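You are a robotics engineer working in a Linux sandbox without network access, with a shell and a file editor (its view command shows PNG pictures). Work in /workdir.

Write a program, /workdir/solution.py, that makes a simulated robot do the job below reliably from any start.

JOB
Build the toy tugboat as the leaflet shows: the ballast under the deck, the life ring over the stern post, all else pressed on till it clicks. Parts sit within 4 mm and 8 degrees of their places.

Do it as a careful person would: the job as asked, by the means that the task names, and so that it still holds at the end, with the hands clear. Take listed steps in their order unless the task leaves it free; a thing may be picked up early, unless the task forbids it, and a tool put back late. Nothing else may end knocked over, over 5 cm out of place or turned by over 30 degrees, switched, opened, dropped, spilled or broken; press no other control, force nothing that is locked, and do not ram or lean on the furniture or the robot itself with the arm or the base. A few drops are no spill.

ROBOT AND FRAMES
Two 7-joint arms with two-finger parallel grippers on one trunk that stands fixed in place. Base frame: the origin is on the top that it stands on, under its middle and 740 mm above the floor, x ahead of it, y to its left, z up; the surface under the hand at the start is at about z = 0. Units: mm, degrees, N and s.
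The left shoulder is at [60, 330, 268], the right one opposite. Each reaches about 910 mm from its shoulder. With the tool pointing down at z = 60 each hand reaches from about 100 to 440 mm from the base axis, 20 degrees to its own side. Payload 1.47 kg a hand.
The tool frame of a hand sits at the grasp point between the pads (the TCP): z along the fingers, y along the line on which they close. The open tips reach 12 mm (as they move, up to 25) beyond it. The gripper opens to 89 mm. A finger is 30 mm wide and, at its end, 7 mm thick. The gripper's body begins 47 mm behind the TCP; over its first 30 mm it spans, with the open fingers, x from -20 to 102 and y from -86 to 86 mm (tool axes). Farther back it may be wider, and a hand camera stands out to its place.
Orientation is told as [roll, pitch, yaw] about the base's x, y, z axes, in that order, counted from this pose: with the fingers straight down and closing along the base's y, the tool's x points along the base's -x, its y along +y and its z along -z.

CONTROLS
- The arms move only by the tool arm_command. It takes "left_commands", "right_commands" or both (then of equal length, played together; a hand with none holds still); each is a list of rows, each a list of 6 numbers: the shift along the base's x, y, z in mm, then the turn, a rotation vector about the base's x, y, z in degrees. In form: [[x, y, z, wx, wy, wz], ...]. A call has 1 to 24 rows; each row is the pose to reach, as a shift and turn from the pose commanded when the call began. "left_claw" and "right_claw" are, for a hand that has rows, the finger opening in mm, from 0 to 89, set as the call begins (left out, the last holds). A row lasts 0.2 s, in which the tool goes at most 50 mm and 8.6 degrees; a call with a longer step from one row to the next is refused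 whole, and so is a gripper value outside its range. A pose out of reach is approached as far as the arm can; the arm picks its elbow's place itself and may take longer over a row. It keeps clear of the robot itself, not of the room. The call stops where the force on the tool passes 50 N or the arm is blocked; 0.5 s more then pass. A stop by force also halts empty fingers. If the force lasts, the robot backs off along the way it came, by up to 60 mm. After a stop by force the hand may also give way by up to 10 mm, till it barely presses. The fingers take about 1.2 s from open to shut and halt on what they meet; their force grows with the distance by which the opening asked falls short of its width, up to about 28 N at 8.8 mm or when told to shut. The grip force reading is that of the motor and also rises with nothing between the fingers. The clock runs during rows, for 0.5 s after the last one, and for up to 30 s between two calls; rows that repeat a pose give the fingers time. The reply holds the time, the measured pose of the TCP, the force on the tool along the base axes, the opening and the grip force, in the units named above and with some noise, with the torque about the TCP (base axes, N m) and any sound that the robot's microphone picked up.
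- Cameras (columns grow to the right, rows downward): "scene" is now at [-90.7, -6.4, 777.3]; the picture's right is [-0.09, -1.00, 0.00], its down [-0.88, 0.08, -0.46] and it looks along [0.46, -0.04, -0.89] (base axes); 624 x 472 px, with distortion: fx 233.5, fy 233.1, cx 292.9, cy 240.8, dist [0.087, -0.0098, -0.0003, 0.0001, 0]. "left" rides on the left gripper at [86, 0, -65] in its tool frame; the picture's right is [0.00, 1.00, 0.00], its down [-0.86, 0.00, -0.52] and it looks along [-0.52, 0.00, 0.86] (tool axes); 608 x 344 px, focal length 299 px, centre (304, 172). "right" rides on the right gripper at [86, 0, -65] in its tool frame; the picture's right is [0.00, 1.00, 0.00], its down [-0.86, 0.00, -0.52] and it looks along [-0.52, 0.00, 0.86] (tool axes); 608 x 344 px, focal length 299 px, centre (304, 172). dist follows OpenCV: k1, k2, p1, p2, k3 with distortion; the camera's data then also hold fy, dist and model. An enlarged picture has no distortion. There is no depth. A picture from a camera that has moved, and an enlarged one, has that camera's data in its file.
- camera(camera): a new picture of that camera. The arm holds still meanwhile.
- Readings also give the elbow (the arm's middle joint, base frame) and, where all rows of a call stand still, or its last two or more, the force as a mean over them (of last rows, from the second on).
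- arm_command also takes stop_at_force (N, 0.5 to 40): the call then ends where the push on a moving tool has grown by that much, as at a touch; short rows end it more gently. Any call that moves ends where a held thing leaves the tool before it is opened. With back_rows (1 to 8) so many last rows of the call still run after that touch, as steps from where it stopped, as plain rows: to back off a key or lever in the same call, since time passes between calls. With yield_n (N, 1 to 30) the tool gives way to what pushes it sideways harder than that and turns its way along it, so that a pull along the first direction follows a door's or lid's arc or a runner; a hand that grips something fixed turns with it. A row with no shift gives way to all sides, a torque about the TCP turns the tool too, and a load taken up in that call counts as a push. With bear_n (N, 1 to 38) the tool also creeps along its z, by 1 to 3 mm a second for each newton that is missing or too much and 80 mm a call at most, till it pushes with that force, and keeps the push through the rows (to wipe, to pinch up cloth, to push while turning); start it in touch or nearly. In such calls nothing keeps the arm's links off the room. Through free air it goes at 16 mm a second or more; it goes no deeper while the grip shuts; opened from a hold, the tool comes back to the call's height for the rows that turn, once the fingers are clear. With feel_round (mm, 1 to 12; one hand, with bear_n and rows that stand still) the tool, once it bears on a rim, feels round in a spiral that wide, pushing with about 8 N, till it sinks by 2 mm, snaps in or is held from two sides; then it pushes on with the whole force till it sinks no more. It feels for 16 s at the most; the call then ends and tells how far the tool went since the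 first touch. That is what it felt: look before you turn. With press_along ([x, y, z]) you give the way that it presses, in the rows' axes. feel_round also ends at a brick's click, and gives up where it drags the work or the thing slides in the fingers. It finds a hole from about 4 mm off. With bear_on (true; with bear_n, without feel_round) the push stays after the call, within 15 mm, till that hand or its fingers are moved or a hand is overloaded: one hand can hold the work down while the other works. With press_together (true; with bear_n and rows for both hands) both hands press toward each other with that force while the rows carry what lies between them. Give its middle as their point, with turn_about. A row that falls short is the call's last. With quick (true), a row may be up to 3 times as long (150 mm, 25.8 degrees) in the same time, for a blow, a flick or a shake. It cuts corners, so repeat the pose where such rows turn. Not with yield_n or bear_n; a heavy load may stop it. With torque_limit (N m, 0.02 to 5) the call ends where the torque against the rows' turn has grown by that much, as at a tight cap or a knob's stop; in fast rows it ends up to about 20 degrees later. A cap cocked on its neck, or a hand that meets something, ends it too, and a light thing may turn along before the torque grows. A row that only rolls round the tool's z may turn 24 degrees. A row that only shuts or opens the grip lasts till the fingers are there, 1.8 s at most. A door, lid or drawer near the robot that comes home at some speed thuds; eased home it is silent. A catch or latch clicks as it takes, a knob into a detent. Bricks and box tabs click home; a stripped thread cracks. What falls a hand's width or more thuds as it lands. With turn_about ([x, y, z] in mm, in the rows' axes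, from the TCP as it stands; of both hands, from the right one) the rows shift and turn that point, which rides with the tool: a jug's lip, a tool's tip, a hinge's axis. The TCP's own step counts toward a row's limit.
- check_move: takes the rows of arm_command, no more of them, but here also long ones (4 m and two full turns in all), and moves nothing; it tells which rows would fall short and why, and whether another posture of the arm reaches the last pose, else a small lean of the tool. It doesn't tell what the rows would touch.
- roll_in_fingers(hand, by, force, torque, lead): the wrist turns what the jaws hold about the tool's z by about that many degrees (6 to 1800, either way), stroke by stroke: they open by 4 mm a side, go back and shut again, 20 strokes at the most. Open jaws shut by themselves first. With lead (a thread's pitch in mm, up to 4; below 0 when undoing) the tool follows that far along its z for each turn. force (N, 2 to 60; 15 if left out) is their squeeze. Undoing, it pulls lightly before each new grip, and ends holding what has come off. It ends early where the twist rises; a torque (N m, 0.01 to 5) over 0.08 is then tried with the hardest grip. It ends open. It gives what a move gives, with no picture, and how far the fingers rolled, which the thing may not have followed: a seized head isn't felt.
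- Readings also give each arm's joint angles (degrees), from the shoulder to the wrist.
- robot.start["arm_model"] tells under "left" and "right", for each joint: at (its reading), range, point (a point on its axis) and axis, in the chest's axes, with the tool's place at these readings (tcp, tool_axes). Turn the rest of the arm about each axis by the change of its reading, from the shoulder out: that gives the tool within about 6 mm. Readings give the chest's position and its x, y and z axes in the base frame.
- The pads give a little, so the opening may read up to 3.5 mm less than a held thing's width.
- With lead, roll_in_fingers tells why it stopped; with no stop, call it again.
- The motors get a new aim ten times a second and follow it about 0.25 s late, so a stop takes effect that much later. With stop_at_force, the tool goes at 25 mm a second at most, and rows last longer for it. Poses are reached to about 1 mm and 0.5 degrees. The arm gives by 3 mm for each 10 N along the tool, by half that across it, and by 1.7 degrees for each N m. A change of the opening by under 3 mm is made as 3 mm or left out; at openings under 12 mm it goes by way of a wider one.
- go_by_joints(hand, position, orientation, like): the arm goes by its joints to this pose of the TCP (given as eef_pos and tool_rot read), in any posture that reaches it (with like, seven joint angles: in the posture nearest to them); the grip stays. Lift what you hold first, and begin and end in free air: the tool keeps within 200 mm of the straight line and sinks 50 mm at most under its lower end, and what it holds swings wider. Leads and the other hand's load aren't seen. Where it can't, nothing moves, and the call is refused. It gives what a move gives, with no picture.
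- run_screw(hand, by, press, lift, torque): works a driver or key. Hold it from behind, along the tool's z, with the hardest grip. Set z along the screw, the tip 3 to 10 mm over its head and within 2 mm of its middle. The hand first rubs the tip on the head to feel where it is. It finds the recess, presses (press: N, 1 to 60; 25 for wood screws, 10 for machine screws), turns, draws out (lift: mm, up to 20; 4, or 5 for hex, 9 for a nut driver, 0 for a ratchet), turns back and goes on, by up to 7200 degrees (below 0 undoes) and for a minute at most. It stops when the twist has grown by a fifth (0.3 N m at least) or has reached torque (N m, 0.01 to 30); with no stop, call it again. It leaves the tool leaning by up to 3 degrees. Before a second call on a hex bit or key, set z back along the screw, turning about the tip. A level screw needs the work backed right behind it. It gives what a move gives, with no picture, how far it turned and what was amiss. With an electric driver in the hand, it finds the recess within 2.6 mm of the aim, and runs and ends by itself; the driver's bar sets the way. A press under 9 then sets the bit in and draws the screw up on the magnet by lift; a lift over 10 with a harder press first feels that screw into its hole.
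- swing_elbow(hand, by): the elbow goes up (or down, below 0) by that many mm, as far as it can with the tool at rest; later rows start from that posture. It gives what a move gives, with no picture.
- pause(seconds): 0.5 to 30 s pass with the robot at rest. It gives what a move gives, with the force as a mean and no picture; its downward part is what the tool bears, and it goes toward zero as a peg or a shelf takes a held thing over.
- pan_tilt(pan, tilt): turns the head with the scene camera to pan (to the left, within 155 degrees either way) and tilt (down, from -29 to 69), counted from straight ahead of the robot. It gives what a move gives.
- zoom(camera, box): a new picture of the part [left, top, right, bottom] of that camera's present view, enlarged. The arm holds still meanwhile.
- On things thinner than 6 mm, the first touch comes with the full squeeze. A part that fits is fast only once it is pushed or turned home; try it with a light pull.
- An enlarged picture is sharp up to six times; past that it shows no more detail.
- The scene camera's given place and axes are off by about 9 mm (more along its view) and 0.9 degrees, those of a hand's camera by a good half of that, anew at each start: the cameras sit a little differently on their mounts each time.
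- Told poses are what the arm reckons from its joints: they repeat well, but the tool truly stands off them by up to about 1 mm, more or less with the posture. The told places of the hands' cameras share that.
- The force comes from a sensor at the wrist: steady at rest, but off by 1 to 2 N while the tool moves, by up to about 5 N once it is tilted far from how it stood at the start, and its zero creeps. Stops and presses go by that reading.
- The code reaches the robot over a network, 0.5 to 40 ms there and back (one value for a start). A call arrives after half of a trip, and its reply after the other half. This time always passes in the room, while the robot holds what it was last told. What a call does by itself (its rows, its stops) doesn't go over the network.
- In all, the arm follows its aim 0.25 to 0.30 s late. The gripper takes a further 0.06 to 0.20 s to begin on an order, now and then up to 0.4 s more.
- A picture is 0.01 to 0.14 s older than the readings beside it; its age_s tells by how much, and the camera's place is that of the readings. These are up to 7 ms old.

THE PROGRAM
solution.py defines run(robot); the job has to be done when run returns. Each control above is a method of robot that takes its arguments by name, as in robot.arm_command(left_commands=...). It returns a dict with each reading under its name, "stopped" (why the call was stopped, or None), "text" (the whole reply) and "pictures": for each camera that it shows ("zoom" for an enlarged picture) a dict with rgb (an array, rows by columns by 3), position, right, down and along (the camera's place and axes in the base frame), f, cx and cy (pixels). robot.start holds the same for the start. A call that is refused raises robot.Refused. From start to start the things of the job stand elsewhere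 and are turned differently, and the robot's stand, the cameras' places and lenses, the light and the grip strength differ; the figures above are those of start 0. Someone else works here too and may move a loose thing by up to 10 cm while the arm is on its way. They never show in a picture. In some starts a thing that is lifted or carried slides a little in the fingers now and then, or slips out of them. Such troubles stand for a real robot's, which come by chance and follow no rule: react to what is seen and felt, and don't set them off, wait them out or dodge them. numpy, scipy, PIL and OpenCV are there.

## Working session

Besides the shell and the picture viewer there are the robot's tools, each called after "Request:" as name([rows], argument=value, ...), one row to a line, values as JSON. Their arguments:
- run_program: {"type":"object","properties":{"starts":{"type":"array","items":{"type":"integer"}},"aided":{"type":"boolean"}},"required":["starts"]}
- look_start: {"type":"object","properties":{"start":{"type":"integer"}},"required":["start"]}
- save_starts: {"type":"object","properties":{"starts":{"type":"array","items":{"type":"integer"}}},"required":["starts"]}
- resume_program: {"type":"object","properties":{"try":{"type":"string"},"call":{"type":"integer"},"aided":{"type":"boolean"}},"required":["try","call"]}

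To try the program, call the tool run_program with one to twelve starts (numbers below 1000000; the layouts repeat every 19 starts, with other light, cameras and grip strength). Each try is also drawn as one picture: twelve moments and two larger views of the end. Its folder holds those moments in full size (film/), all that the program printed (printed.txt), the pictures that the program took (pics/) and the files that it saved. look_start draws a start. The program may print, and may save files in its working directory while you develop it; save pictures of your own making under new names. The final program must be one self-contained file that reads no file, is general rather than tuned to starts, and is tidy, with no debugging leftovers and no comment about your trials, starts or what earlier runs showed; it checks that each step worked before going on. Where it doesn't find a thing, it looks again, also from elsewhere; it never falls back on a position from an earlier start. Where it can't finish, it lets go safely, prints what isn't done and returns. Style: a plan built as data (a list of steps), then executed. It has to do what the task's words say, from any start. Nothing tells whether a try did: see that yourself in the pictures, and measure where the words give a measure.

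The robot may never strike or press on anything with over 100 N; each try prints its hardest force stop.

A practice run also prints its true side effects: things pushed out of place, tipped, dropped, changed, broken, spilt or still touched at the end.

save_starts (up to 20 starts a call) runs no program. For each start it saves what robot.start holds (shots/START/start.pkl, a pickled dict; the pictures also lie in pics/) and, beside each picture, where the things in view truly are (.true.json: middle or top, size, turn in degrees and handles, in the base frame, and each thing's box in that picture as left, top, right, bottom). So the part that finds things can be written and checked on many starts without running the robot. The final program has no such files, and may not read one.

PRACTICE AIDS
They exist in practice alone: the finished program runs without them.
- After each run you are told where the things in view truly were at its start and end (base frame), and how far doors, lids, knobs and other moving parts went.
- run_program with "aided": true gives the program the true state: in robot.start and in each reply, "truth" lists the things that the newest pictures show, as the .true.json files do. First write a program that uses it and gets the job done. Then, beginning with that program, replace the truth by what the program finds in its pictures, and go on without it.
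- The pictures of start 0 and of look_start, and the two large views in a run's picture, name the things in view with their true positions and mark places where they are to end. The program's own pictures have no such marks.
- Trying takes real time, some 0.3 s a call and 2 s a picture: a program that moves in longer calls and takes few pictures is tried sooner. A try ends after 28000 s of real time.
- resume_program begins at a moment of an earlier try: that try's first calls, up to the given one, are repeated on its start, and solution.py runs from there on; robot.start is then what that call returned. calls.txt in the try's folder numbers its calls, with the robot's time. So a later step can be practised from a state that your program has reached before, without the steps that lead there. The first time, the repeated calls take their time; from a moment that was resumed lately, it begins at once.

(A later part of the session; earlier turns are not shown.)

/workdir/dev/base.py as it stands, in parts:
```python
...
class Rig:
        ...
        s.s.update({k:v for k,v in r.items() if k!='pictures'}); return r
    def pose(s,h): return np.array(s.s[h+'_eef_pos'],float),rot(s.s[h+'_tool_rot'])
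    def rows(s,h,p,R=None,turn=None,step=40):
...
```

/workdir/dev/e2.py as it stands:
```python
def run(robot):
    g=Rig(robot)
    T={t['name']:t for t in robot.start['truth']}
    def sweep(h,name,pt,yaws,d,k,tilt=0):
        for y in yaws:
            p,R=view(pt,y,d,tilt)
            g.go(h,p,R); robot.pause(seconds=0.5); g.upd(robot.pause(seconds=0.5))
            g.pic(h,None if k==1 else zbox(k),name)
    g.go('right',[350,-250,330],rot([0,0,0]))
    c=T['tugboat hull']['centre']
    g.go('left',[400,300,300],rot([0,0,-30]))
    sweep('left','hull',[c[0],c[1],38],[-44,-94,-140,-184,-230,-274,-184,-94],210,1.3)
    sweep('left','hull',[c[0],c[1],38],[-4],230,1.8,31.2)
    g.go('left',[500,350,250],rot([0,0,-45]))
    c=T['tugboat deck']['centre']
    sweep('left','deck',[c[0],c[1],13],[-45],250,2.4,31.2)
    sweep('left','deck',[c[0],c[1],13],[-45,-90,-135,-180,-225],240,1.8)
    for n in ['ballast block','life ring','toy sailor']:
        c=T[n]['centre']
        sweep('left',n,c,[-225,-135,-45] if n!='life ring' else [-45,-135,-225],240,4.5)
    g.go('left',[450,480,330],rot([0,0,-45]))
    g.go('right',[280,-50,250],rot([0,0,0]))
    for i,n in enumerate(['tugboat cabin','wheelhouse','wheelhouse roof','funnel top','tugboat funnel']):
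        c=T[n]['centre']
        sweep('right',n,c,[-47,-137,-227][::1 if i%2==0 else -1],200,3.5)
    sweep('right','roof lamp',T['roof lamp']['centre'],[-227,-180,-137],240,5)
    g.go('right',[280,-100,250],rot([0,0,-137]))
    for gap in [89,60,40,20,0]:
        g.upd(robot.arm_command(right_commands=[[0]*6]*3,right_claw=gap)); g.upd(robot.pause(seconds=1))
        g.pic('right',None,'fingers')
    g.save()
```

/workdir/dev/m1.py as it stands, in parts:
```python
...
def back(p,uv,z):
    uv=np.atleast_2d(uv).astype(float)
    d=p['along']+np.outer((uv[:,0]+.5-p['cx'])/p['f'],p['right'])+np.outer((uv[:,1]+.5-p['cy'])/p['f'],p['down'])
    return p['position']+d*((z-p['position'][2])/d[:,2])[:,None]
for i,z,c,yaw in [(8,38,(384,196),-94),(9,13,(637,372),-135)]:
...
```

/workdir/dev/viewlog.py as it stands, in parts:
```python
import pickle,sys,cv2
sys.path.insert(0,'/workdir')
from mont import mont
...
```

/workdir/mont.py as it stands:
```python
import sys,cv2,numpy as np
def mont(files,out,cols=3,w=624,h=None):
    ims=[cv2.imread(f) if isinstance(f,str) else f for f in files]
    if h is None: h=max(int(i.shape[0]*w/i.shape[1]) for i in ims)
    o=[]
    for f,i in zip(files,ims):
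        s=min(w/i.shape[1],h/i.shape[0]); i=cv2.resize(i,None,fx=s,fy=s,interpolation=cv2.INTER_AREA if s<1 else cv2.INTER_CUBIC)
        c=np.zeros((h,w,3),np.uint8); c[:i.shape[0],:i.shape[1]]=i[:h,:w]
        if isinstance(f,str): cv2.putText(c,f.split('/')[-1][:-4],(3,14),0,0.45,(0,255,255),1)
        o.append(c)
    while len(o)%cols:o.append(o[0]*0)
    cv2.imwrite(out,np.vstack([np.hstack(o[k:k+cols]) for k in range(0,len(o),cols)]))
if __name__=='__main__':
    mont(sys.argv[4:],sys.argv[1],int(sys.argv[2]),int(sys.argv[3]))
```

```bash
cd /workdir; cat > dev/geo.py <<'E'
import numpy as np, cv2
from scipy.spatial.transform import Rotation
from scipy.ndimage import gaussian_filter1d

def circle(r, x=0.0, n=24):
    a = np.arange(n) * 2 * np.pi / n
    return np.c_[x + r * np.cos(a), r * np.sin(a)]

def box(length, width, r, x=0.0):
    corners = []
    for k, (sx, sy) in enumerate([(1, 1), (-1, 1), (-1, -1), (1, -1)]):
        a = np.radians(90 * k + np.linspace(0, 90, 4))
        corners.append(np.c_[x + sx * (length / 2 - r) + r * np.cos(a), sy * (width / 2 - r) + r * np.sin(a)])
    return np.vstack(corners)

def boat(length, width, shoulder):
    a, b = np.radians(np.linspace(-90, 90, 15)), np.radians(np.linspace(90, 270, 11))
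    bow = np.c_[shoulder + (length / 2 - shoulder) * np.cos(a), width / 2 * np.sin(a)]
    stern = np.c_[(width - length) / 2 + width / 2 * np.cos(b), width / 2 * np.sin(b)]
    return np.vstack([bow, stern])

class Solid:
    def __init__(self, levels, creases=(), outline=True):
        k, n = len(levels), len(levels[0][0])
        self.points = np.vstack([np.c_[ring, np.full(n, z)] for ring, z in levels])
        grid = self.points.reshape(k, n, 3)
        ahead = np.roll(grid, -1, 1)
        normals = np.cross(ahead[:-1] - grid[1:], ahead[1:] - grid[:-1]).reshape(-1, 3)
        normals /= np.linalg.norm(normals, axis=1)[:, None]
        self.normals = np.vstack([normals, [[0, 0, -1], [0, 0, 1]]])
        self.offsets = np.r_[(normals * grid[:-1].reshape(-1, 3)).sum(1), -levels[0][1], levels[-1][1]]
        edges, cap = [], (k - 1) * n
        for j in range(k):
            for i in range(n):
                below, above = (j - 1) * n + i if j else cap, j * n + i if j < k - 1 else cap + 1
                edges.append((j * n + i, j * n + (i + 1) % n, below, above, j in creases))
                if j < k - 1:
                    edges.append((j * n + i, (j + 1) * n + i, j * n + (i - 1) % n, j * n + i, 0))
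        self.edges = np.array(edges, int)
        self.outline = outline
    def seen_edges(self, eye):
        front = self.normals @ eye > self.offsets
        a, b = front[self.edges[:, 2]], front[self.edges[:, 3]]
        return self.edges[((a != b) & self.outline) | ((a | b) & (self.edges[:, 4] > 0)), :2]
    def hides(self, eye, points, grow=-0.25):
        room = self.offsets + grow - self.normals @ eye
        rate = (points - eye) @ self.normals.T
        with np.errstate(divide='ignore', invalid='ignore'):
            t = room / rate
        enter = np.where(rate < 0, t, 0).max(1)
        leave = np.where(rate > 0, t, 1).min(1)
        return enter < np.minimum(leave, 1)

class Mark:
    def __init__(self, ring, z):
        self.points = np.c_[ring, np.full(len(ring), z)]
        i = np.arange(len(ring))
        self.edges = np.c_[i, np.roll(i, -1)]
    def seen_edges(self, eye):
        return self.edges if eye[2] > self.points[0, 2] else self.edges[:0]
    def hides(self, eye, points, grow=0):
        return np.zeros(len(points), bool)

def peg(r, x, z0, z1, c, **kw):
    return Solid([(circle(r, x), z0), (circle(r, x), z1 - c), (circle(r - c, x), z1)], **kw)
E
cat > dev/dims.py <<'E'
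import sys; sys.path.insert(0,'/workdir/dev'); sys.path.insert(0,'/workdir')
from geo import *
import pickle
from scipy.optimize import least_squares
np.set_printoptions(precision=2,suppress=True,linewidth=200)
R0=np.diag([-1.,1,-1])
def RV(v): return Rotation.from_rotvec(v,degrees=True).as_matrix()
def hull(d):
    return [Solid([(boat(d['L'],d['W'],d['s']),d['zb']-3),(boat(d['L'],d['W'],d['s']),d['zb']),(boat(d['L']-2*d['e'],d['W']-2*d['e'],d['s']),d['z'])],creases=(2,),outline=False),
      Mark(box(d['wl'],d['ww'],0.01,d['wx']),d['z']),peg(d['r1'],d['x1'],d['z'],d['z1'],1.),peg(d['r2'],d['x2'],d['z'],d['z2'],.8)]
def deck(d):
    return [Solid([(boat(d['L'],d['W'],d['s']),0),(boat(d['L'],d['W'],d['s']),d['z'])],creases=(1,)),Mark(circle(d['r1'],d['x1']),d['z']),Mark(circle(d['r2'],d['x2']),d['z']),
      peg(d['r3'],d['x3'],d['z'],d['z3'],1.2),Solid([(box(d['sl'],d['sw'],1,d['sx']),d['z']),(box(d['sl'],d['sw'],1,d['sx']),d['sz'])],creases=(1,))]
def ballast(d):
    return [Solid([(box(d['L']-2*d['c'],d['W']-2*d['c'],.5),0),(box(d['L'],d['W'],1.5),d['c']),(box(d['L'],d['W'],1.5),d['z']-d['c']),(box(d['L']-2*d['c'],d['W']-2*d['c'],.5),d['z'])]),peg(d['r'],0,d['z'],d['z1'],1.2)]
def ring(d):
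    return [Solid([(circle(d['r']-d['c']),0),(circle(d['r']),d['c']),(circle(d['r']),d['z']-d['c']),(circle(d['r']-d['c']),d['z'])]),Mark(circle(d['ri']),d['z']-d['ci'])]
def sailor(d):
    return [Solid([(circle(d['r']),0),(circle(d['r']),d['z']),(circle(d['rn']),d['zn'])]),Solid([(circle(6),d['zn']),(circle(d['rh']),d['zh']-5),(circle(d['rh']),d['zh']-3)],outline=False),Solid([(circle(d['rh']),d['zh']-3),(circle(d['rc']),d['zh']),(circle(d['rt']),d['zt'])],creases=(2,))]
def house(d):
    return [Solid([(box(d['L'],d['W'],d['r']),0),(box(d['L'],d['W'],d['r']),d['z'])],creases=(1,)),Solid([(box(d['sl'],d['sw'],1,d['sx']),d['z']),(box(d['sl'],d['sw'],1,d['sx']),d['sz'])],creases=(1,))]
def roof(d):
    return [Solid([(box(d['L'],d['W'],d['r']),0),(box(d['L'],d['W'],d['r']),d['z'])],creases=(1,)),peg(d['r1'],d['x1'],d['z'],d['z1'],.8)]
def ftop(d):
    return [Solid([(circle(d['r']),0),(circle(d['r']),d['z'])],creases=(1,)),Mark(circle(d['ri']),d['z'])]
def funnel(d):
    return [Solid([(circle(d['r']),0),(circle(d['r']),d['z'])]),peg(d['r1'],0,d['z'],d['z1'],1.2)]
def lamp(d):
    return [Solid([(circle(d['r']),0),(circle(d['r']),d['z']),(circle(d['rt']),d['zt'])],creases=(2,))]
M={'hull':(hull,dict(L=196,W=84,s=9.3,z=38,zb=35,e=.7,wl=60,ww=40,wx=-2,r1=6,x1=-64,z1=66,r2=4,x2=59,z2=60),('zb','L','W','z1')),
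'deck':(deck,dict(L=162,W=54,s=10,z=9,r1=6.5,x1=-63,r2=4.5,x2=59,r3=6,x3=-31,z3=21,sl=30,sw=22,sx=13,sz=15),()),
'ballast block':(ballast,dict(L=58,W=38,c=1,z=9,r=7,z1=18.5),('c',)),
'life ring':(ring,dict(r=16,c=2.5,z=10,ri=7,ci=2),()),
'toy sailor':(sailor,dict(r=9,z=17,rn=5,zn=22,rh=7,zh=33.5,rc=8,rt=7,zt=36),('rn','zn','rh')),
'tugboat cabin':(house,dict(L=48,W=42,r=5,z=26,sl=24,sw=16,sx=0,sz=32),()),
'wheelhouse':(house,dict(L=36,W=34,r=4,z=24,sl=24,sw=16,sx=0,sz=30),()),
'wheelhouse roof':(roof,dict(L=44,W=40,r=6,z=10,r1=4,x1=0,z1=18),()),
'funnel top':(ftop,dict(r=13,z=14,ri=8),()),
'tugboat funnel':(funnel,dict(r=12,z=42,r1=7.5,z1=49),()),
'roof lamp':(lamp,dict(r=8,z=19,rt=6.5,zt=22),())}
def camera(p,c,mode):
    if mode=='cam':
        A=np.c_[p['right'],p['down'],p['along']]; u,_,vt=np.linalg.svd(A); A=u@vt; o=p['position']
    else:
        h=p['hand'];s=p['state']; R=Rotation.from_euler('xyz',s[h+'_tool_rot'],degrees=True).as_matrix()@R0
        A=R@np.array([[0,1,0],[-.8560,0,-.5170],[-.5170,0,.8560]]).T; o=s[h+'_eef_pos']+R@[86.2,0,-64]
    return o+A@c[:3],A@RV(c[3:6]),p['f']*(1+c[6]/100)
def project(p,cam,X):
    Y=(X-cam[0])@cam[1]
    return Y[:,:2]/Y[:,2:]*cam[2]+[p['cx']-.5,p['cy']-.5]
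def sample(shape,eye,step):
    out=[];off=0;P=np.vstack([s.points for s in shape])
    for s in shape:
        for i,j in s.seen_edges(eye):
            l=np.linalg.norm(s.points[i]-s.points[j])
            if l<.3: continue
            n=max(1,int(round(l/step)))
            out+=[(i+off,j+off,(k+.5)/n) for k in range(n)]
        off+=len(s.points)
    o=np.array(out);I,J,t=o[:,0].astype(int),o[:,1].astype(int),o[:,2:]
    X=P[I]*(1-t)+P[J]*t; v=np.ones(len(X),bool)
    for s in shape: v&=~s.hides(eye,X)
    return I[v],J[v],t[v]
def match(p,uv,n,rng):
    if 'lab' not in p: p['lab']=cv2.cvtColor(p['rgb'].astype(np.float32)/255,cv2.COLOR_RGB2Lab)
    s=np.arange(-rng-4,rng+4.01,.5); tg=n[:,::-1]*[1,-1]
    pr=0
    for k in(-1.5,0,1.5):
        g=(uv[:,None]+s[None,:,None]*n[:,None]+k*tg[:,None]).astype(np.float32)
        pr=pr+cv2.remap(p['lab'],g[...,0],g[...,1],cv2.INTER_CUBIC,borderMode=cv2.BORDER_REPLICATE)/3
    g=np.linalg.norm(gaussian_filter1d(pr,1.8,axis=1,order=1),axis=2)*2
    pk=(g>=np.roll(g,1,1))&(g>np.roll(g,-1,1))&(np.abs(s)<=rng)&(g>1.0)
    sc=pk*np.sqrt(g)*np.exp(-.5*(s/(.6*rng))**2); k=sc.argmax(1); r=np.arange(len(k)); k=np.clip(k,1,len(s)-2)
    a,b,c=g[r,k-1],g[r,k],g[r,k+1]
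    d=s[k]+.5*.5*(a-c)/np.minimum(a-2*b+c,-1e-6)
    ok=(sc.max(1)>0)&(uv[:,0]>3)&(uv[:,0]<604)&(uv[:,1]>3)&(uv[:,1]<340)
    return d,ok,b
def pose(v): return RV([0,0,v[3]]),np.array(v[:3])
def fit(L,names,P,C,D,mode,freedims,rngs,hand):
    for rng in rngs:
        obs=[]
        for n in names:
            sh=M[n][0](D[n]);Pn=np.vstack([s.points for s in sh]);R,t=pose(P[n])
            for p in L:
                if p['tag']!=n: continue
                cam=camera(p,C,mode); I,J,tt=sample(sh,R.T@(cam[0]-t),1.5)
                X=(Pn[I]*(1-tt)+Pn[J]*tt)@R.T+t; uv=project(p,cam,X); tg=project(p,cam,X+.01*(Pn[J]-Pn[I])@R.T)-uv
                tg/=np.linalg.norm(tg,axis=1)[:,None]; nn=tg[:,::-1]*[1,-1]; k=p['f']/np.linalg.norm(cam[0]-t)
                d,ok,g=match(p,uv,nn,max(1.5,rng*k))
                obs.append((n,p,I[ok],J[ok],tt[ok],nn[ok],(uv+d[:,None]*nn)[ok],k,np.minimum(1,g[ok]/6)))
        keys=[(n,k) for n in names for k in D[n] if k not in M[n][2]] if freedims else []
        def unpack(x):
            c=x[:7];Pp={n:x[7+4*i:11+4*i] for i,n in enumerate(names)};Dd={n:dict(D[n]) for n in names}
            for (n,k),v in zip(keys,x[7+4*len(names):]): Dd[n][k]=v
            return c,Pp,Dd
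        cache={}
        def res(x,split=False):
            c,Pp,Dd=unpack(x);V={}
            for n in names:
                key=(n,tuple(Dd[n].values()))
                if key not in cache: cache[key]=np.vstack([s.points for s in M[n][0](Dd[n])])
                R,t=pose(Pp[n]);V[n]=cache[key]@R.T+t
            r=[((project(p,camera(p,c,mode),V[n][I]*(1-tt)+V[n][J]*tt)-q)*nn).sum(1)/k*w for n,p,I,J,tt,nn,q,k,w in obs]
            if split: return r
            pri=[(Pp[n][2]-(0 if n=='hull' else 4.3))*.2 for n in names]+[(Pp[n][3]-P[n][3])*.01 for n in names]+[(Dd[n][k]-M[n][1][k])*.1 for n,k in keys]
            return np.r_[np.concatenate(r),pri,c[:6]*.01,c[6]*FW]
        x0=np.r_[C,np.concatenate([P[n] for n in names]),[D[n][k] for n,k in keys]]
        s=least_squares(res,x0,loss='cauchy',f_scale=rng/4,max_nfev=12,x_scale='jac')
        C,Pp,Dd=unpack(s.x);P.update(Pp);D.update(Dd)
        r=res(s.x,True); print(rng,'med',np.median(np.abs(np.concatenate(r))).round(3),C)
    print('per view',np.array([np.median(np.abs(a)) for a in r]))
    return C
FW=100
def draw(p,n,P,C,D,mode):
    sh=M[n][0](D[n]);Pn=np.vstack([s.points for s in sh]);R,t=pose(P[n]);cam=camera(p,C,mode); I,J,tt=sample(sh,R.T@(cam[0]-t),1.5)
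    uv=project(p,cam,(Pn[I]*(1-tt)+Pn[J]*tt)@R.T+t); im=p['rgb'][:,:,::-1].copy()
    for u in uv: cv2.circle(im,tuple(np.round(u*16).astype(int).tolist()),10,(255,255,0),-1,cv2.LINE_AA,4)
    return im
if __name__=='__main__':
    L=pickle.load(open('/workdir/runs/006_start1/log.pkl','rb'))
    T={t['name'].replace('tugboat hull','hull').replace('tugboat deck','deck'):t for t in pickle.load(open('/workdir/runs/006_start1/log.pkl','rb'))[0]['state']['truth']}
    import json
    for t in json.load(open('/workdir/shots/1/pics/000_scene.true.json'))['things']: T[t['name'].replace('tugboat hull','hull').replace('tugboat deck','deck')]=t
    out={}
    for mode in ['cam','eef']:
      P={n:np.array([*T[n]['centre'][:2],T[n]['foot_top_z'][0],T[n]['yaw']],float) for n in M};D={n:dict(M[n][1]) for n in M};CC={}
      for hand,names in [('left',list(M)[:5]),('right',list(M)[5:])]:
        C=np.zeros(7)
        C=fit(L,names,P,C,D,mode,False,[9,7,5,3,2],hand)
        C=fit(L,names,P,C,D,mode,True,[2,1.2,.8],hand);CC[hand]=C
        for n in names: print(n,P[n],{k:round(float(v),1) for k,v in D[n].items()})
      out[mode]=(P,CC,D)
    pickle.dump(out,open('/workdir/dev/dims.pkl','wb'))
E
time python3 dev/dims.py
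```

```text
9 med 0.607 [ 0.37  6.7  19.81  0.88 -0.36 -0.31 -7.23]
7 med 0.344 [ 0.65  6.38 17.89  0.76 -0.44 -0.29 -5.88]
5 med 0.27 [ 0.59  6.03 16.63  0.67 -0.42 -0.28 -5.12]
3 med 0.219 [ 0.49  5.51 15.83  0.54 -0.39 -0.3  -4.59]
2 med 0.198 [ 0.5   5.19 15.67  0.45 -0.39 -0.29 -4.51]
per view [0.34 0.26 0.29 0.33 0.33 0.37 0.28 0.32 0.37 0.22 0.18 0.14 0.19 0.15 0.08 0.08 0.07 0.06 0.05 0.06 0.07 0.09 0.12 0.1 ]
2 med 0.105 [-0.24  3.82  6.69  0.13 -0.19 -0.61 -0.84]
1.2 med 0.098 [-0.45  3.65  6.06  0.08 -0.13 -0.71 -0.59]
0.8 med 0.093 [-0.56  3.65  6.03  0.08 -0.1  -0.78 -0.58]
per view [0.11 0.08 0.08 0.19 0.08 0.15 0.13 0.12 0.12 0.15 0.1  0.06 0.15 0.07 0.06 0.05 0.03 0.03 0.08 0.03 0.04 0.12 0.09 0.1 ]
hull [383.72 195.81  -0.61 -92.88] {'L': 196.0, 'W': 84.0, 's': 7.6, 'z': 35.8, 'zb': 35.0, 'e': -0.4, 'wl': 60.1, 'ww': 40.0, 'wx': -2.0, 'r1': 5.9, 'x1': -66.2, 'z1': 66.0, 'r2': 3.8, 'x2': 56.1, 'z2': 56.9}
deck [ 636.4   371.81    2.76 -134.29] {'L': 162.3, 'W': 54.0, 's': 10.7, 'z': 8.5, 'r1': 6.6, 'x1': -63.2, 'r2': 4.5, 'x2': 59.3, 'r3': 5.9, 'x3': -31.2, 'z3': 19.9, 'sl': 29.6, 'sw': 21.7, 'sx': 12.9, 'sz': 14.2}
ballast block [ 624.95  473.6     1.31 -134.31] {'L': 58.2, 'W': 38.1, 'c': 1.0, 'z': 9.3, 'r': 7.0, 'z1': 19.8}
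life ring [ 570.67  419.11    3.22 -163.51] {'r': 16.1, 'c': 2.0, 'z': 9.0, 'ri': 7.0, 'ci': 2.0}
toy sailor [ 528.34  376.7     2.92 -115.43] {'r': 8.9, 'z': 16.6, 'rn': 5.0, 'zn': 22.0, 'rh': 7.0, 'zh': 33.3, 'rc': 8.2, 'rt': 7.2, 'zt': 35.8}
9 med 0.216 [ 1.65  6.14 -6.31  2.12 -0.06  0.54 -0.  ]
7 med 0.135 [ 1.45  0.16 -5.93  0.59  0.01  0.22 -0.  ]
5 med 0.116 [ 1.85 -0.45 -6.17  0.4  -0.1   0.42 -0.  ]
3 med 0.104 [ 1.32 -0.53 -6.18  0.39  0.04  0.17 -0.  ]
2 med 0.098 [ 1.49 -0.56 -6.18  0.38 -0.01  0.21 -0.  ]
per view [0.09 0.13 0.08 0.07 0.09 0.07 0.12 0.08 0.14 0.11 0.1  0.03 0.11 0.09 0.12 0.12 0.1  0.13]
2 med 0.06 [  1.45  -1.74 -11.15   0.11   0.02   0.19   0.  ]
1.2 med 0.057 [  1.48  -1.93 -12.85   0.06   0.01   0.18   0.  ]
0.8 med 0.053 [  1.48  -1.79 -14.3    0.09   0.01   0.16   0.  ]
per view [0.08 0.07 0.05 0.04 0.05 0.05 0.06 0.02 0.1  0.07 0.06 0.03 0.05 0.06 0.05 0.03 0.06 0.06]
tugboat cabin [ 284.18    4.76    4.23 -137.18] {'L': 50.0, 'W': 43.8, 'r': 4.9, 'z': 26.3, 'sl': 24.7, 'sw': 16.1, 'sx': 0.1, 'sz': 31.9}
wheelhouse [ 229.99  -45.67    4.16 -137.12] {'L': 37.5, 'W': 35.4, 'r': 4.0, 'z': 24.2, 'sl': 25.1, 'sw': 16.5, 'sx': 0.1, 'sz': 29.8}
wheelhouse roof [ 177.27  -94.64    4.72 -137.1 ] {'L': 45.7, 'W': 41.6, 'r': 6.1, 'z': 9.5, 'r1': 4.0, 'x1': 0.1, 'z1': 18.2}
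funnel top [ 175.5    15.7     4.4  -137.47] {'r': 13.5, 'z': 14.6, 'ri': 8.7}
tugboat funnel [ 228.15   64.76    4.08 -137.13] {'r': 12.5, 'z': 43.4, 'r1': 8.4, 'z1': 50.5}
roof lamp [ 123.14  -33.35    4.66 -146.83] {'r': 8.2, 'z': 15.1, 'rt': 6.8, 'zt': 20.5}
9 med 0.534 [ 0.09  5.09  4.85  0.34 -0.27 -0.75 -0.01]
7 med 0.338 [ 0.8   6.83 16.5   0.77 -0.49 -0.21 -5.53]
5 med 0.281 [ 0.86  6.64 16.09  0.72 -0.52 -0.12 -5.2 ]
3 med 0.219 [ 0.97  6.18 15.63  0.61 -0.55 -0.01 -4.83]
2 med 0.203 [ 1.06  5.99 15.55  0.56 -0.58  0.08 -4.78]
per view [0.3  0.28 0.3  0.34 0.33 0.34 0.31 0.36 0.41 0.13 0.12 0.2  0.14 0.16 0.14 0.08 0.21 0.08 0.09 0.14 0.16 0.21 0.14 0.16]
2 med 0.139 [ 0.41  4.54  7.12  0.2  -0.39 -0.25 -1.36]
1.2 med 0.135 [ 0.38  4.29  5.96  0.14 -0.38 -0.27 -0.82]
0.8 med 0.126 [ 0.44  4.23  6.06  0.12 -0.39 -0.25 -0.84]
per view [0.13 0.1  0.09 0.21 0.12 0.16 0.18 0.27 0.22 0.1  0.12 0.16 0.11 0.09 0.07 0.08 0.1  0.07 0.07 0.09 0.23 0.21 0.09 0.12]
hull [384.41 195.48   0.56 -93.43] {'L': 196.0, 'W': 84.0, 's': 7.7, 'z': 35.9, 'zb': 35.0, 'e': -0.3, 'wl': 60.0, 'ww': 39.9, 'wx': -1.9, 'r1': 5.9, 'x1': -66.2, 'z1': 66.0, 'r2': 3.8, 'x2': 56.1, 'z2': 58.3}
deck [ 636.89  371.6     4.06 -134.91] {'L': 162.2, 'W': 54.0, 's': 10.7, 'z': 8.6, 'r1': 6.6, 'x1': -63.2, 'r2': 4.5, 'x2': 59.2, 'r3': 5.9, 'x3': -31.1, 'z3': 19.8, 'sl': 29.6, 'sw': 21.6, 'sx': 12.9, 'sz': 14.3}
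ballast block [ 625.71  473.42    2.17 -134.9 ] {'L': 58.0, 'W': 37.8, 'c': 1.0, 'z': 9.9, 'r': 7.0, 'z1': 20.0}
life ring [ 571.28  418.97    4.11 -105.78] {'r': 16.1, 'c': 2.4, 'z': 9.7, 'ri': 7.0, 'ci': 2.0}
toy sailor [ 528.83  376.43    3.99 -122.27] {'r': 9.0, 'z': 16.2, 'rn': 5.0, 'zn': 22.0, 'rh': 7.0, 'zh': 33.2, 'rc': 8.3, 'rt': 7.2, 'zt': 35.7}
9 med 0.218 [ 1.78  4.71 -4.31  2.13 -0.1   0.72 -0.  ]
7 med 0.135 [ 2.66  0.34 -6.57  0.6  -0.32  0.83 -0.  ]
5 med 0.119 [ 2.74 -0.34 -6.76  0.4  -0.35  0.83 -0.  ]
3 med 0.106 [ 2.23 -0.36 -6.83  0.41 -0.21  0.65 -0.  ]
2 med 0.101 [ 2.39 -0.39 -6.82  0.4  -0.25  0.71 -0.  ]
per view [0.13 0.13 0.09 0.1  0.07 0.09 0.09 0.08 0.16 0.06 0.08 0.07 0.17 0.1  0.1  0.13 0.11 0.14]
2 med 0.067 [  2.24  -1.52 -15.94   0.12  -0.18   0.59   0.  ]
1.2 med 0.062 [  2.38  -1.69 -17.26   0.08  -0.21   0.63   0.  ]
0.8 med 0.058 [  2.49  -1.64 -18.67   0.09  -0.24   0.67   0.  ]
per view [0.11 0.07 0.06 0.06 0.06 0.06 0.04 0.04 0.12 0.05 0.05 0.04 0.08 0.07 0.07 0.03 0.05 0.03]
tugboat cabin [ 282.95    4.37    4.48 -137.78] {'L': 50.9, 'W': 44.6, 'r': 5.0, 'z': 26.6, 'sl': 25.0, 'sw': 16.4, 'sx': 0.1, 'sz': 32.4}
wheelhouse [ 228.72  -46.14    4.56 -137.62] {'L': 38.1, 'W': 36.0, 'r': 4.0, 'z': 24.5, 'sl': 25.4, 'sw': 16.9, 'sx': 0.2, 'sz': 30.3}
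wheelhouse roof [ 176.09  -95.25    4.7  -137.61] {'L': 46.5, 'W': 42.4, 'r': 6.3, 'z': 9.7, 'r1': 4.1, 'x1': 0.1, 'z1': 18.5}
funnel top [ 174.34   15.22    4.51 -138.44] {'r': 13.8, 'z': 14.8, 'ri': 8.9}
tugboat funnel [ 226.97   64.27    3.5  -132.43] {'r': 12.7, 'z': 44.4, 'r1': 8.6, 'z1': 51.6}
roof lamp [ 121.8   -33.81    4.7  -152.77] {'r': 8.4, 'z': 15.6, 'rt': 6.9, 'zt': 20.8}
real	0m50.614s
user	1m16.434s
sys	0m0.679s
```

```bash
cd /workdir; cat > dev/m2.py <<'E'
import pickle,numpy as np,sys
from scipy.spatial.transform import Rotation as Ro
from scipy.optimize import least_squares
np.set_printoptions(precision=3,suppress=True,linewidth=200)
R0=np.diag([-1.,1,-1]);RV=lambda v:Ro.from_rotvec(v,degrees=True).as_matrix()
L=pickle.load(open(sys.argv[1],'rb'))
M0=np.array([[0,1,0],[-.8560,0,-.5170],[-.5170,0,.8560]]).T
for h in['left','right']:
    def res(x):
        o=[]
        for p in L:
            if p['hand']!=h: continue
            s=p['state'];R=RV(x[6:9])@Ro.from_euler('xyz',s[h+'_tool_rot'],degrees=True).as_matrix()@R0
            A=np.c_[p['right'],p['down'],p['along']]
            o.append(np.r_[s[h+'_eef_pos']+x[:3]+R@x[3:6]-p['position'],Ro.from_matrix(A@(R@M0@RV(x[9:])).T).as_rotvec(degrees=True)])
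        return np.r_[np.ravel(o),x[2]*.01,x[8]*.01]
    s=least_squares(res,np.r_[0,0,0,86,0,-64,np.zeros(6)]);print(h,s.x,s.fun[:-2].reshape(-1,6).std(0))
E
python3 dev/m2.py runs/006_start1/log.pkl
```

```text
left [ -0.84    0.001  -0.971  86.279   0.159 -64.638   0.042  -0.041   0.13    0.005  -0.081   0.147] [0.176 0.127 0.141 0.039 0.03  0.032]
right [  1.003   0.335   7.142  85.742  -9.933 -57.23    0.049   0.028  -6.635   0.054   3.436  -5.621] [0.106 0.126 0.134 0.034 0.036 0.031]
```

```bash
cd /workdir; cat > dev/dims2.py <<'E'
import sys; sys.path.insert(0,'/workdir/dev'); sys.path.insert(0,'/workdir')
import dims; from dims import *
from mont import mont
dims.FW=300
L=pickle.load(open('/workdir/runs/006_start1/log.pkl','rb'))
P,CC,D=pickle.load(open('dev/dims.pkl','rb'))['cam']
def hull(d):
    return [Solid([(boat(d['L'],d['W'],d['s']),d['zb']-2.5),(boat(d['L'],d['W'],d['s']),d['z'])],creases=(1,),outline=False),
      Mark(box(d['wl'],d['ww'],0.01,d['wx']),d['z']),peg(d['r1'],d['x1'],d['z'],d['z1'],1.),peg(d['r2'],d['x2'],d['z'],d['z2'],.8)]
M['hull']=(hull,dict(M['hull'][1],z=36,x1=-66,x2=56,z2=58),('zb','e','L','W'))
fix={'deck':('L','W'),'ballast block':('L','W','c'),'life ring':('r',),'toy sailor':('r','zt','rn','zn','rh'),'tugboat cabin':('L','W','sz'),'wheelhouse':('L','W','sz'),'wheelhouse roof':('L','W','z1'),'funnel top':('r',),'tugboat funnel':('r','z1'),'roof lamp':('r','zt')}
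for n in fix: M[n]=(M[n][0],M[n][1],fix[n])
D={n:dict(M[n][1]) for n in M}; D['roof lamp']['z']=17
CC['right']=np.array([1.49,-0.56,-6.18,0.38,0,0.21,0]);CC['left'][6]=0
for hand,names in [('left',list(M)[:5]),('right',list(M)[5:])]:
    CC[hand]=fit(L,names,P,CC[hand],D,'cam',True,[2,1.5,1,.7],hand)
    for n in names: print(n,P[n],{k:round(float(v),1) for k,v in D[n].items()})
mont([draw(L[i],L[i]['tag'],P,CC[L[i]['hand']],D,'cam') for i in [3,10,15,18,21,24,27,30,33,36,39,8]],'pics/a.png',3,608)
pickle.dump((P,CC,D),open('dev/dims2.pkl','wb'))
E
time python3 dev/dims2.py
```

```text
2 med 0.111 [-0.29  3.56  5.88  0.06 -0.17 -0.66 -0.  ]
1.5 med 0.105 [-0.36  3.44  5.89  0.04 -0.15 -0.68 -0.  ]
1 med 0.1 [-0.48  3.31  5.85  0.01 -0.12 -0.74 -0.  ]
0.7 med 0.094 [-0.6   3.26  5.82 -0.01 -0.09 -0.8  -0.  ]
per view [0.08 0.09 0.08 0.17 0.13 0.14 0.12 0.13 0.09 0.14 0.11 0.07 0.14 0.07 0.07 0.04 0.02 0.05 0.08 0.04 0.04 0.09 0.11 0.11]
hull [383.75 195.84  -0.29 -92.87] {'L': 196.0, 'W': 84.0, 's': 8.9, 'z': 35.4, 'zb': 35.0, 'e': 0.7, 'wl': 59.8, 'ww': 39.9, 'wx': -1.9, 'r1': 6.0, 'x1': -65.9, 'z1': 65.3, 'r2': 3.8, 'x2': 55.9, 'z2': 58.1}
deck [ 636.31  371.73    2.9  -134.28] {'L': 162.0, 'W': 54.0, 's': 9.3, 'z': 8.3, 'r1': 6.6, 'x1': -63.1, 'r2': 4.5, 'x2': 58.9, 'r3': 5.8, 'x3': -31.2, 'z3': 19.7, 'sl': 29.5, 'sw': 21.6, 'sx': 12.8, 'sz': 13.9}
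ballast block [ 624.95  473.59    1.33 -134.28] {'L': 58.0, 'W': 38.0, 'c': 1.0, 'z': 9.1, 'r': 7.0, 'z1': 19.7}
life ring [ 570.67  419.11    3.   -163.8 ] {'r': 16.0, 'c': 2.1, 'z': 9.3, 'ri': 7.0, 'ci': 2.0}
toy sailor [ 528.33  376.71    2.67 -110.8 ] {'r': 9.0, 'z': 16.8, 'rn': 5.0, 'zn': 22.0, 'rh': 7.0, 'zh': 33.2, 'rc': 8.3, 'rt': 7.3, 'zt': 36.0}
2 med 0.074 [ 1.21 -0.27 -6.29  0.47  0.07  0.1  -0.  ]
1.5 med 0.069 [ 1.56 -0.37 -6.23  0.45 -0.02  0.24 -0.  ]
1 med 0.063 [ 1.4  -0.5  -6.15  0.43  0.02  0.17 -0.  ]
0.7 med 0.06 [ 1.53 -0.53 -6.11  0.42 -0.01  0.22 -0.  ]
per view [0.1  0.08 0.06 0.05 0.08 0.06 0.07 0.05 0.07 0.09 0.05 0.03 0.06 0.06 0.05 0.04 0.06 0.06]
tugboat cabin [ 284.19    4.73    4.23 -137.2 ] {'L': 48.0, 'W': 42.0, 'r': 4.4, 'z': 25.9, 'sl': 23.8, 'sw': 15.5, 'sx': 0.0, 'sz': 32.0}
wheelhouse [ 229.99  -45.69    3.98 -137.21] {'L': 36.0, 'W': 34.0, 'r': 3.7, 'z': 24.0, 'sl': 24.1, 'sw': 15.9, 'sx': 0.1, 'sz': 30.0}
wheelhouse roof [ 177.24  -94.65    4.93 -137.15] {'L': 44.0, 'W': 40.0, 'r': 5.9, 'z': 9.2, 'r1': 3.8, 'x1': 0.1, 'z1': 18.0}
funnel top [ 175.5    15.69    4.49 -137.32] {'r': 13.0, 'z': 14.1, 'ri': 8.4}
tugboat funnel [ 228.16   64.74    4.68 -134.27] {'r': 12.0, 'z': 42.3, 'r1': 8.1, 'z1': 49.0}
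roof lamp [ 123.11  -33.36    2.42 -170.92] {'r': 8.0, 'z': 17.0, 'rt': 6.6, 'zt': 22.0}
real	0m18.176s
user	0m25.913s
sys	0m0.591s
```

View /workdir/pics/a.png

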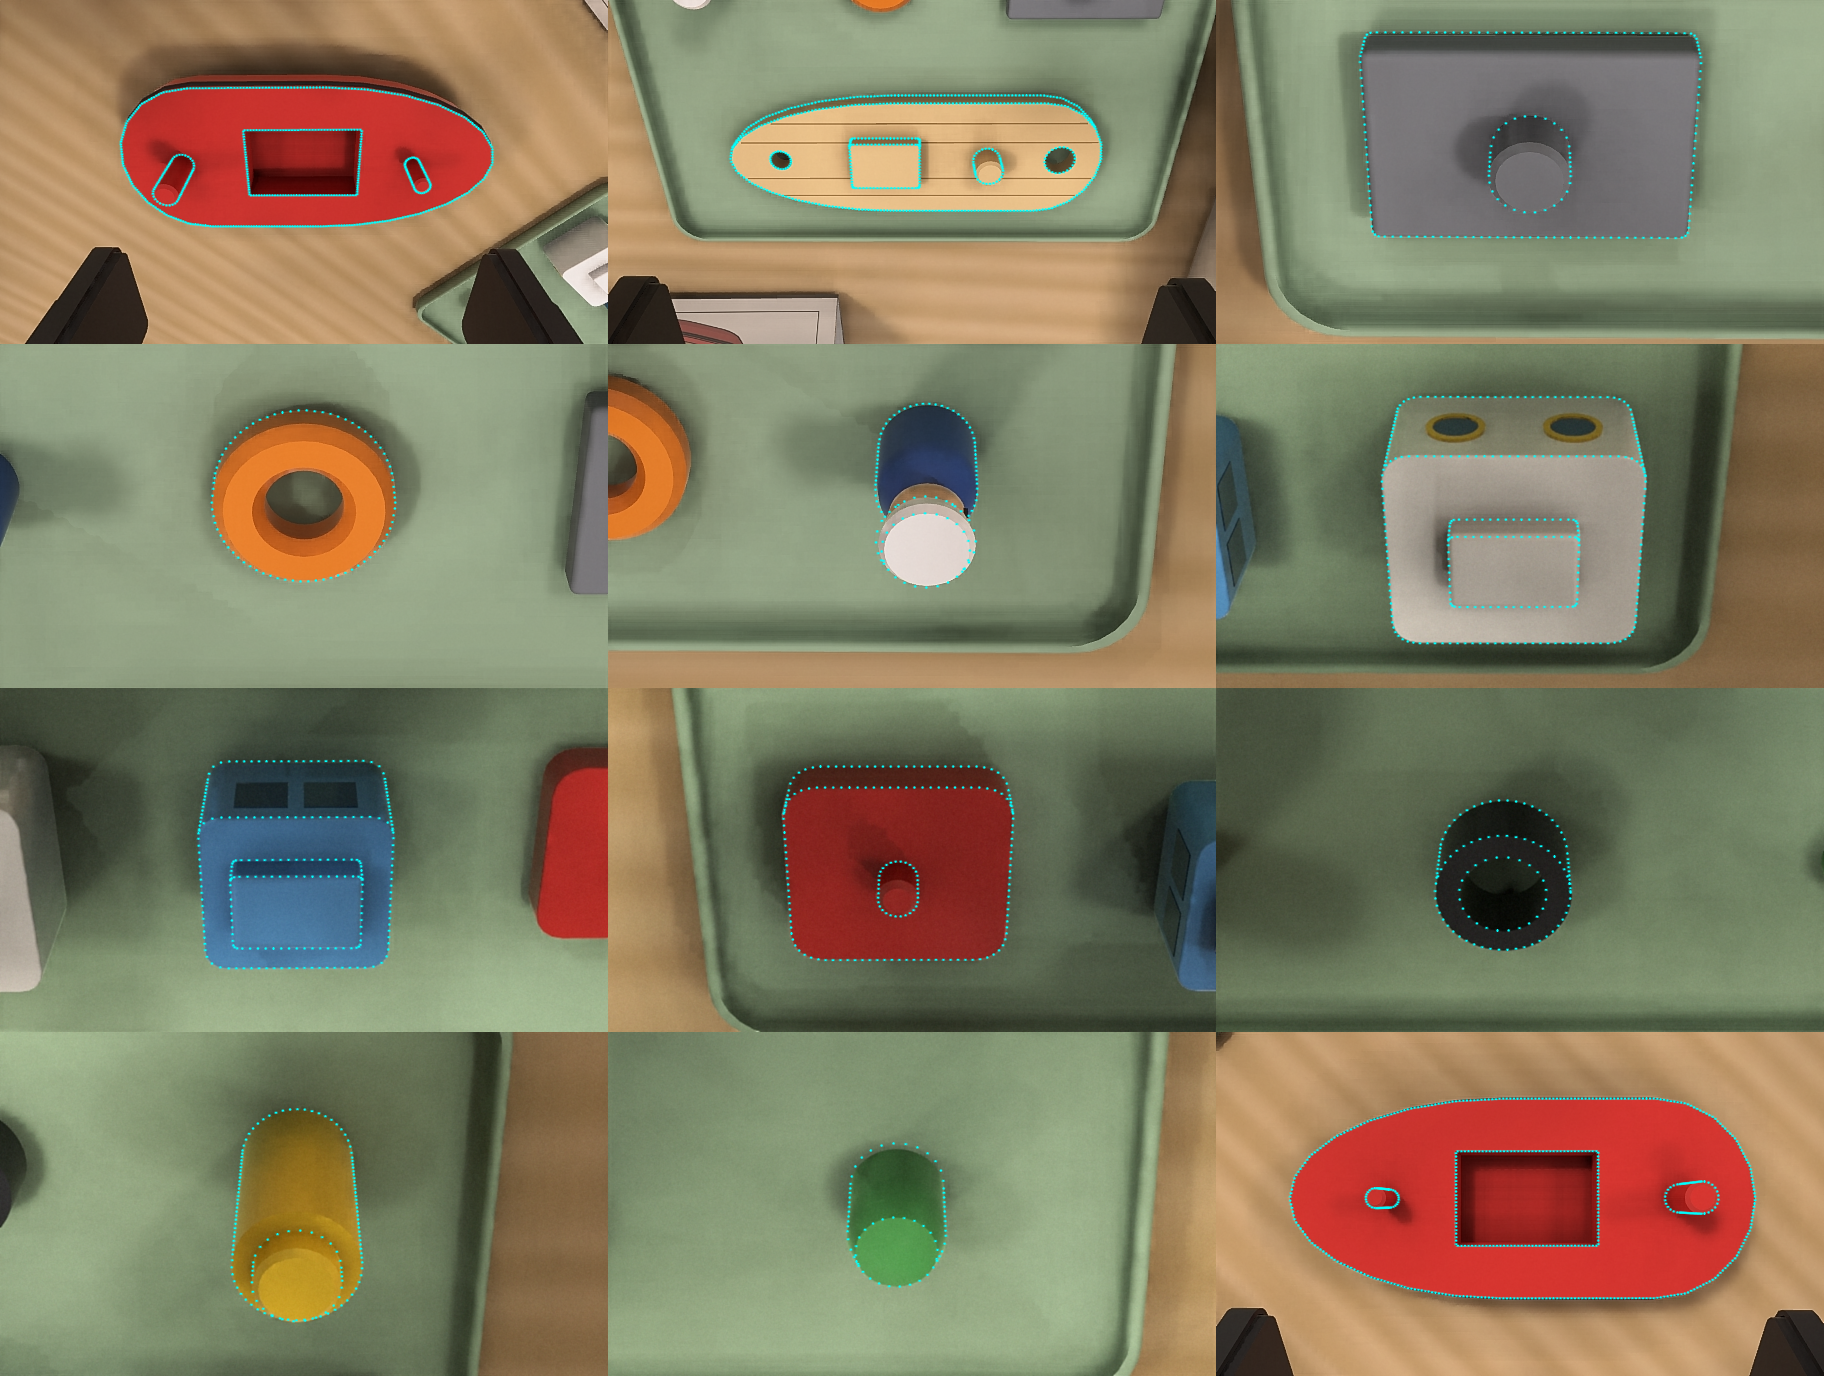

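```bash
cd /workdir; python3 - <<'E'
import pickle,re,numpy as np
np.set_printoptions(precision=2,suppress=True,linewidth=200)
L=pickle.load(open('runs/006_start1/log.pkl','rb'))
G=[]
for l in open('runs/006_start1/printed.txt'):
    m=re.match(r'(\w+) go \[(.*?)\] -> \[(.*?)\] \[(.*?)\].* ([\d.]+)$',l)
    if m: G.append((m[1],np.array(m[2].split(),float),np.array(eval(m[3])),np.array(eval(m[4])),float(m[5])))
for p in L[:14]:
    g=[g for g in G if g[4]<p['state']['clock']][-1]; h=p['hand']
    print(g[2]-g[1],np.array(p['state'][h+'_eef_pos'])-g[2],np.array(p['state'][h+'_tool_rot'])-g[3])
E
sed -n 1,14p runs/006_start1/calls.txt
```

```text
[ 0.18  0.59 -0.55] [0.2 0.  0.5] [-0.1 -0.1  0. ]
[ 0.9  -0.25  0.45] [-0.3  0.  -0.1] [0.  0.  0.1]
[-0.15 -0.22  0.05] [-0.3  0.2 -0.1] [-0.1  0.   0.2]
[ 0.15 -0.3  -0.05] [0.  0.1 0. ] [0.  0.  0.2]
[-0.22  0.65 -0.45] [ 0.1 -0.3  0.3] [0.  0.  0.2]
[-0.4   0.15 -0.15] [ 0.1 -0.1  0. ] [0.  0.  0.1]
[ 0.45 -0.4   0.25] [-0.1 -0.3 -0.1] [ 0.   0.  -0.1]
[0.3  0.85 0.45] [0. 0. 0.] [ 0.   0.  -0.2]
[-0.15 -0.19 -0.4 ] [-0.1 -0.1 -0.2] [ 0.   0.1 -0.1]
[-0.25 -2.45 -1.6 ] [0.2 2.8 1.5] [0.3 0.  0.3]
[ 0.9 -2.   0.2] [0.  0.2 0.1] [0.  0.  0.1]
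[-1.1   0.84  0.  ] [-0.1 -0.1  0.1] [ 0.  -0.1  0. ]
[ 0.5 -0.2  0.2] [-0.1  0.3 -0.2] [0.  0.  0.2]
[0.54 0.3  0.1 ] [-0.1  0.2 -0.3] [   0.     0.  -359.9]
1 2.8 s arm_command
2 4.4 s arm_command
3 6.0 s arm_command
4 7.0 s pause
5 8.1 s pause
6 8.1 s zoom
7 10.1 s arm_command
8 11.1 s pause
9 12.1 s pause
10 12.1 s zoom
11 13.9 s arm_command
12 14.9 s pause
13 16.0 s pause
14 16.0 s zoom
```

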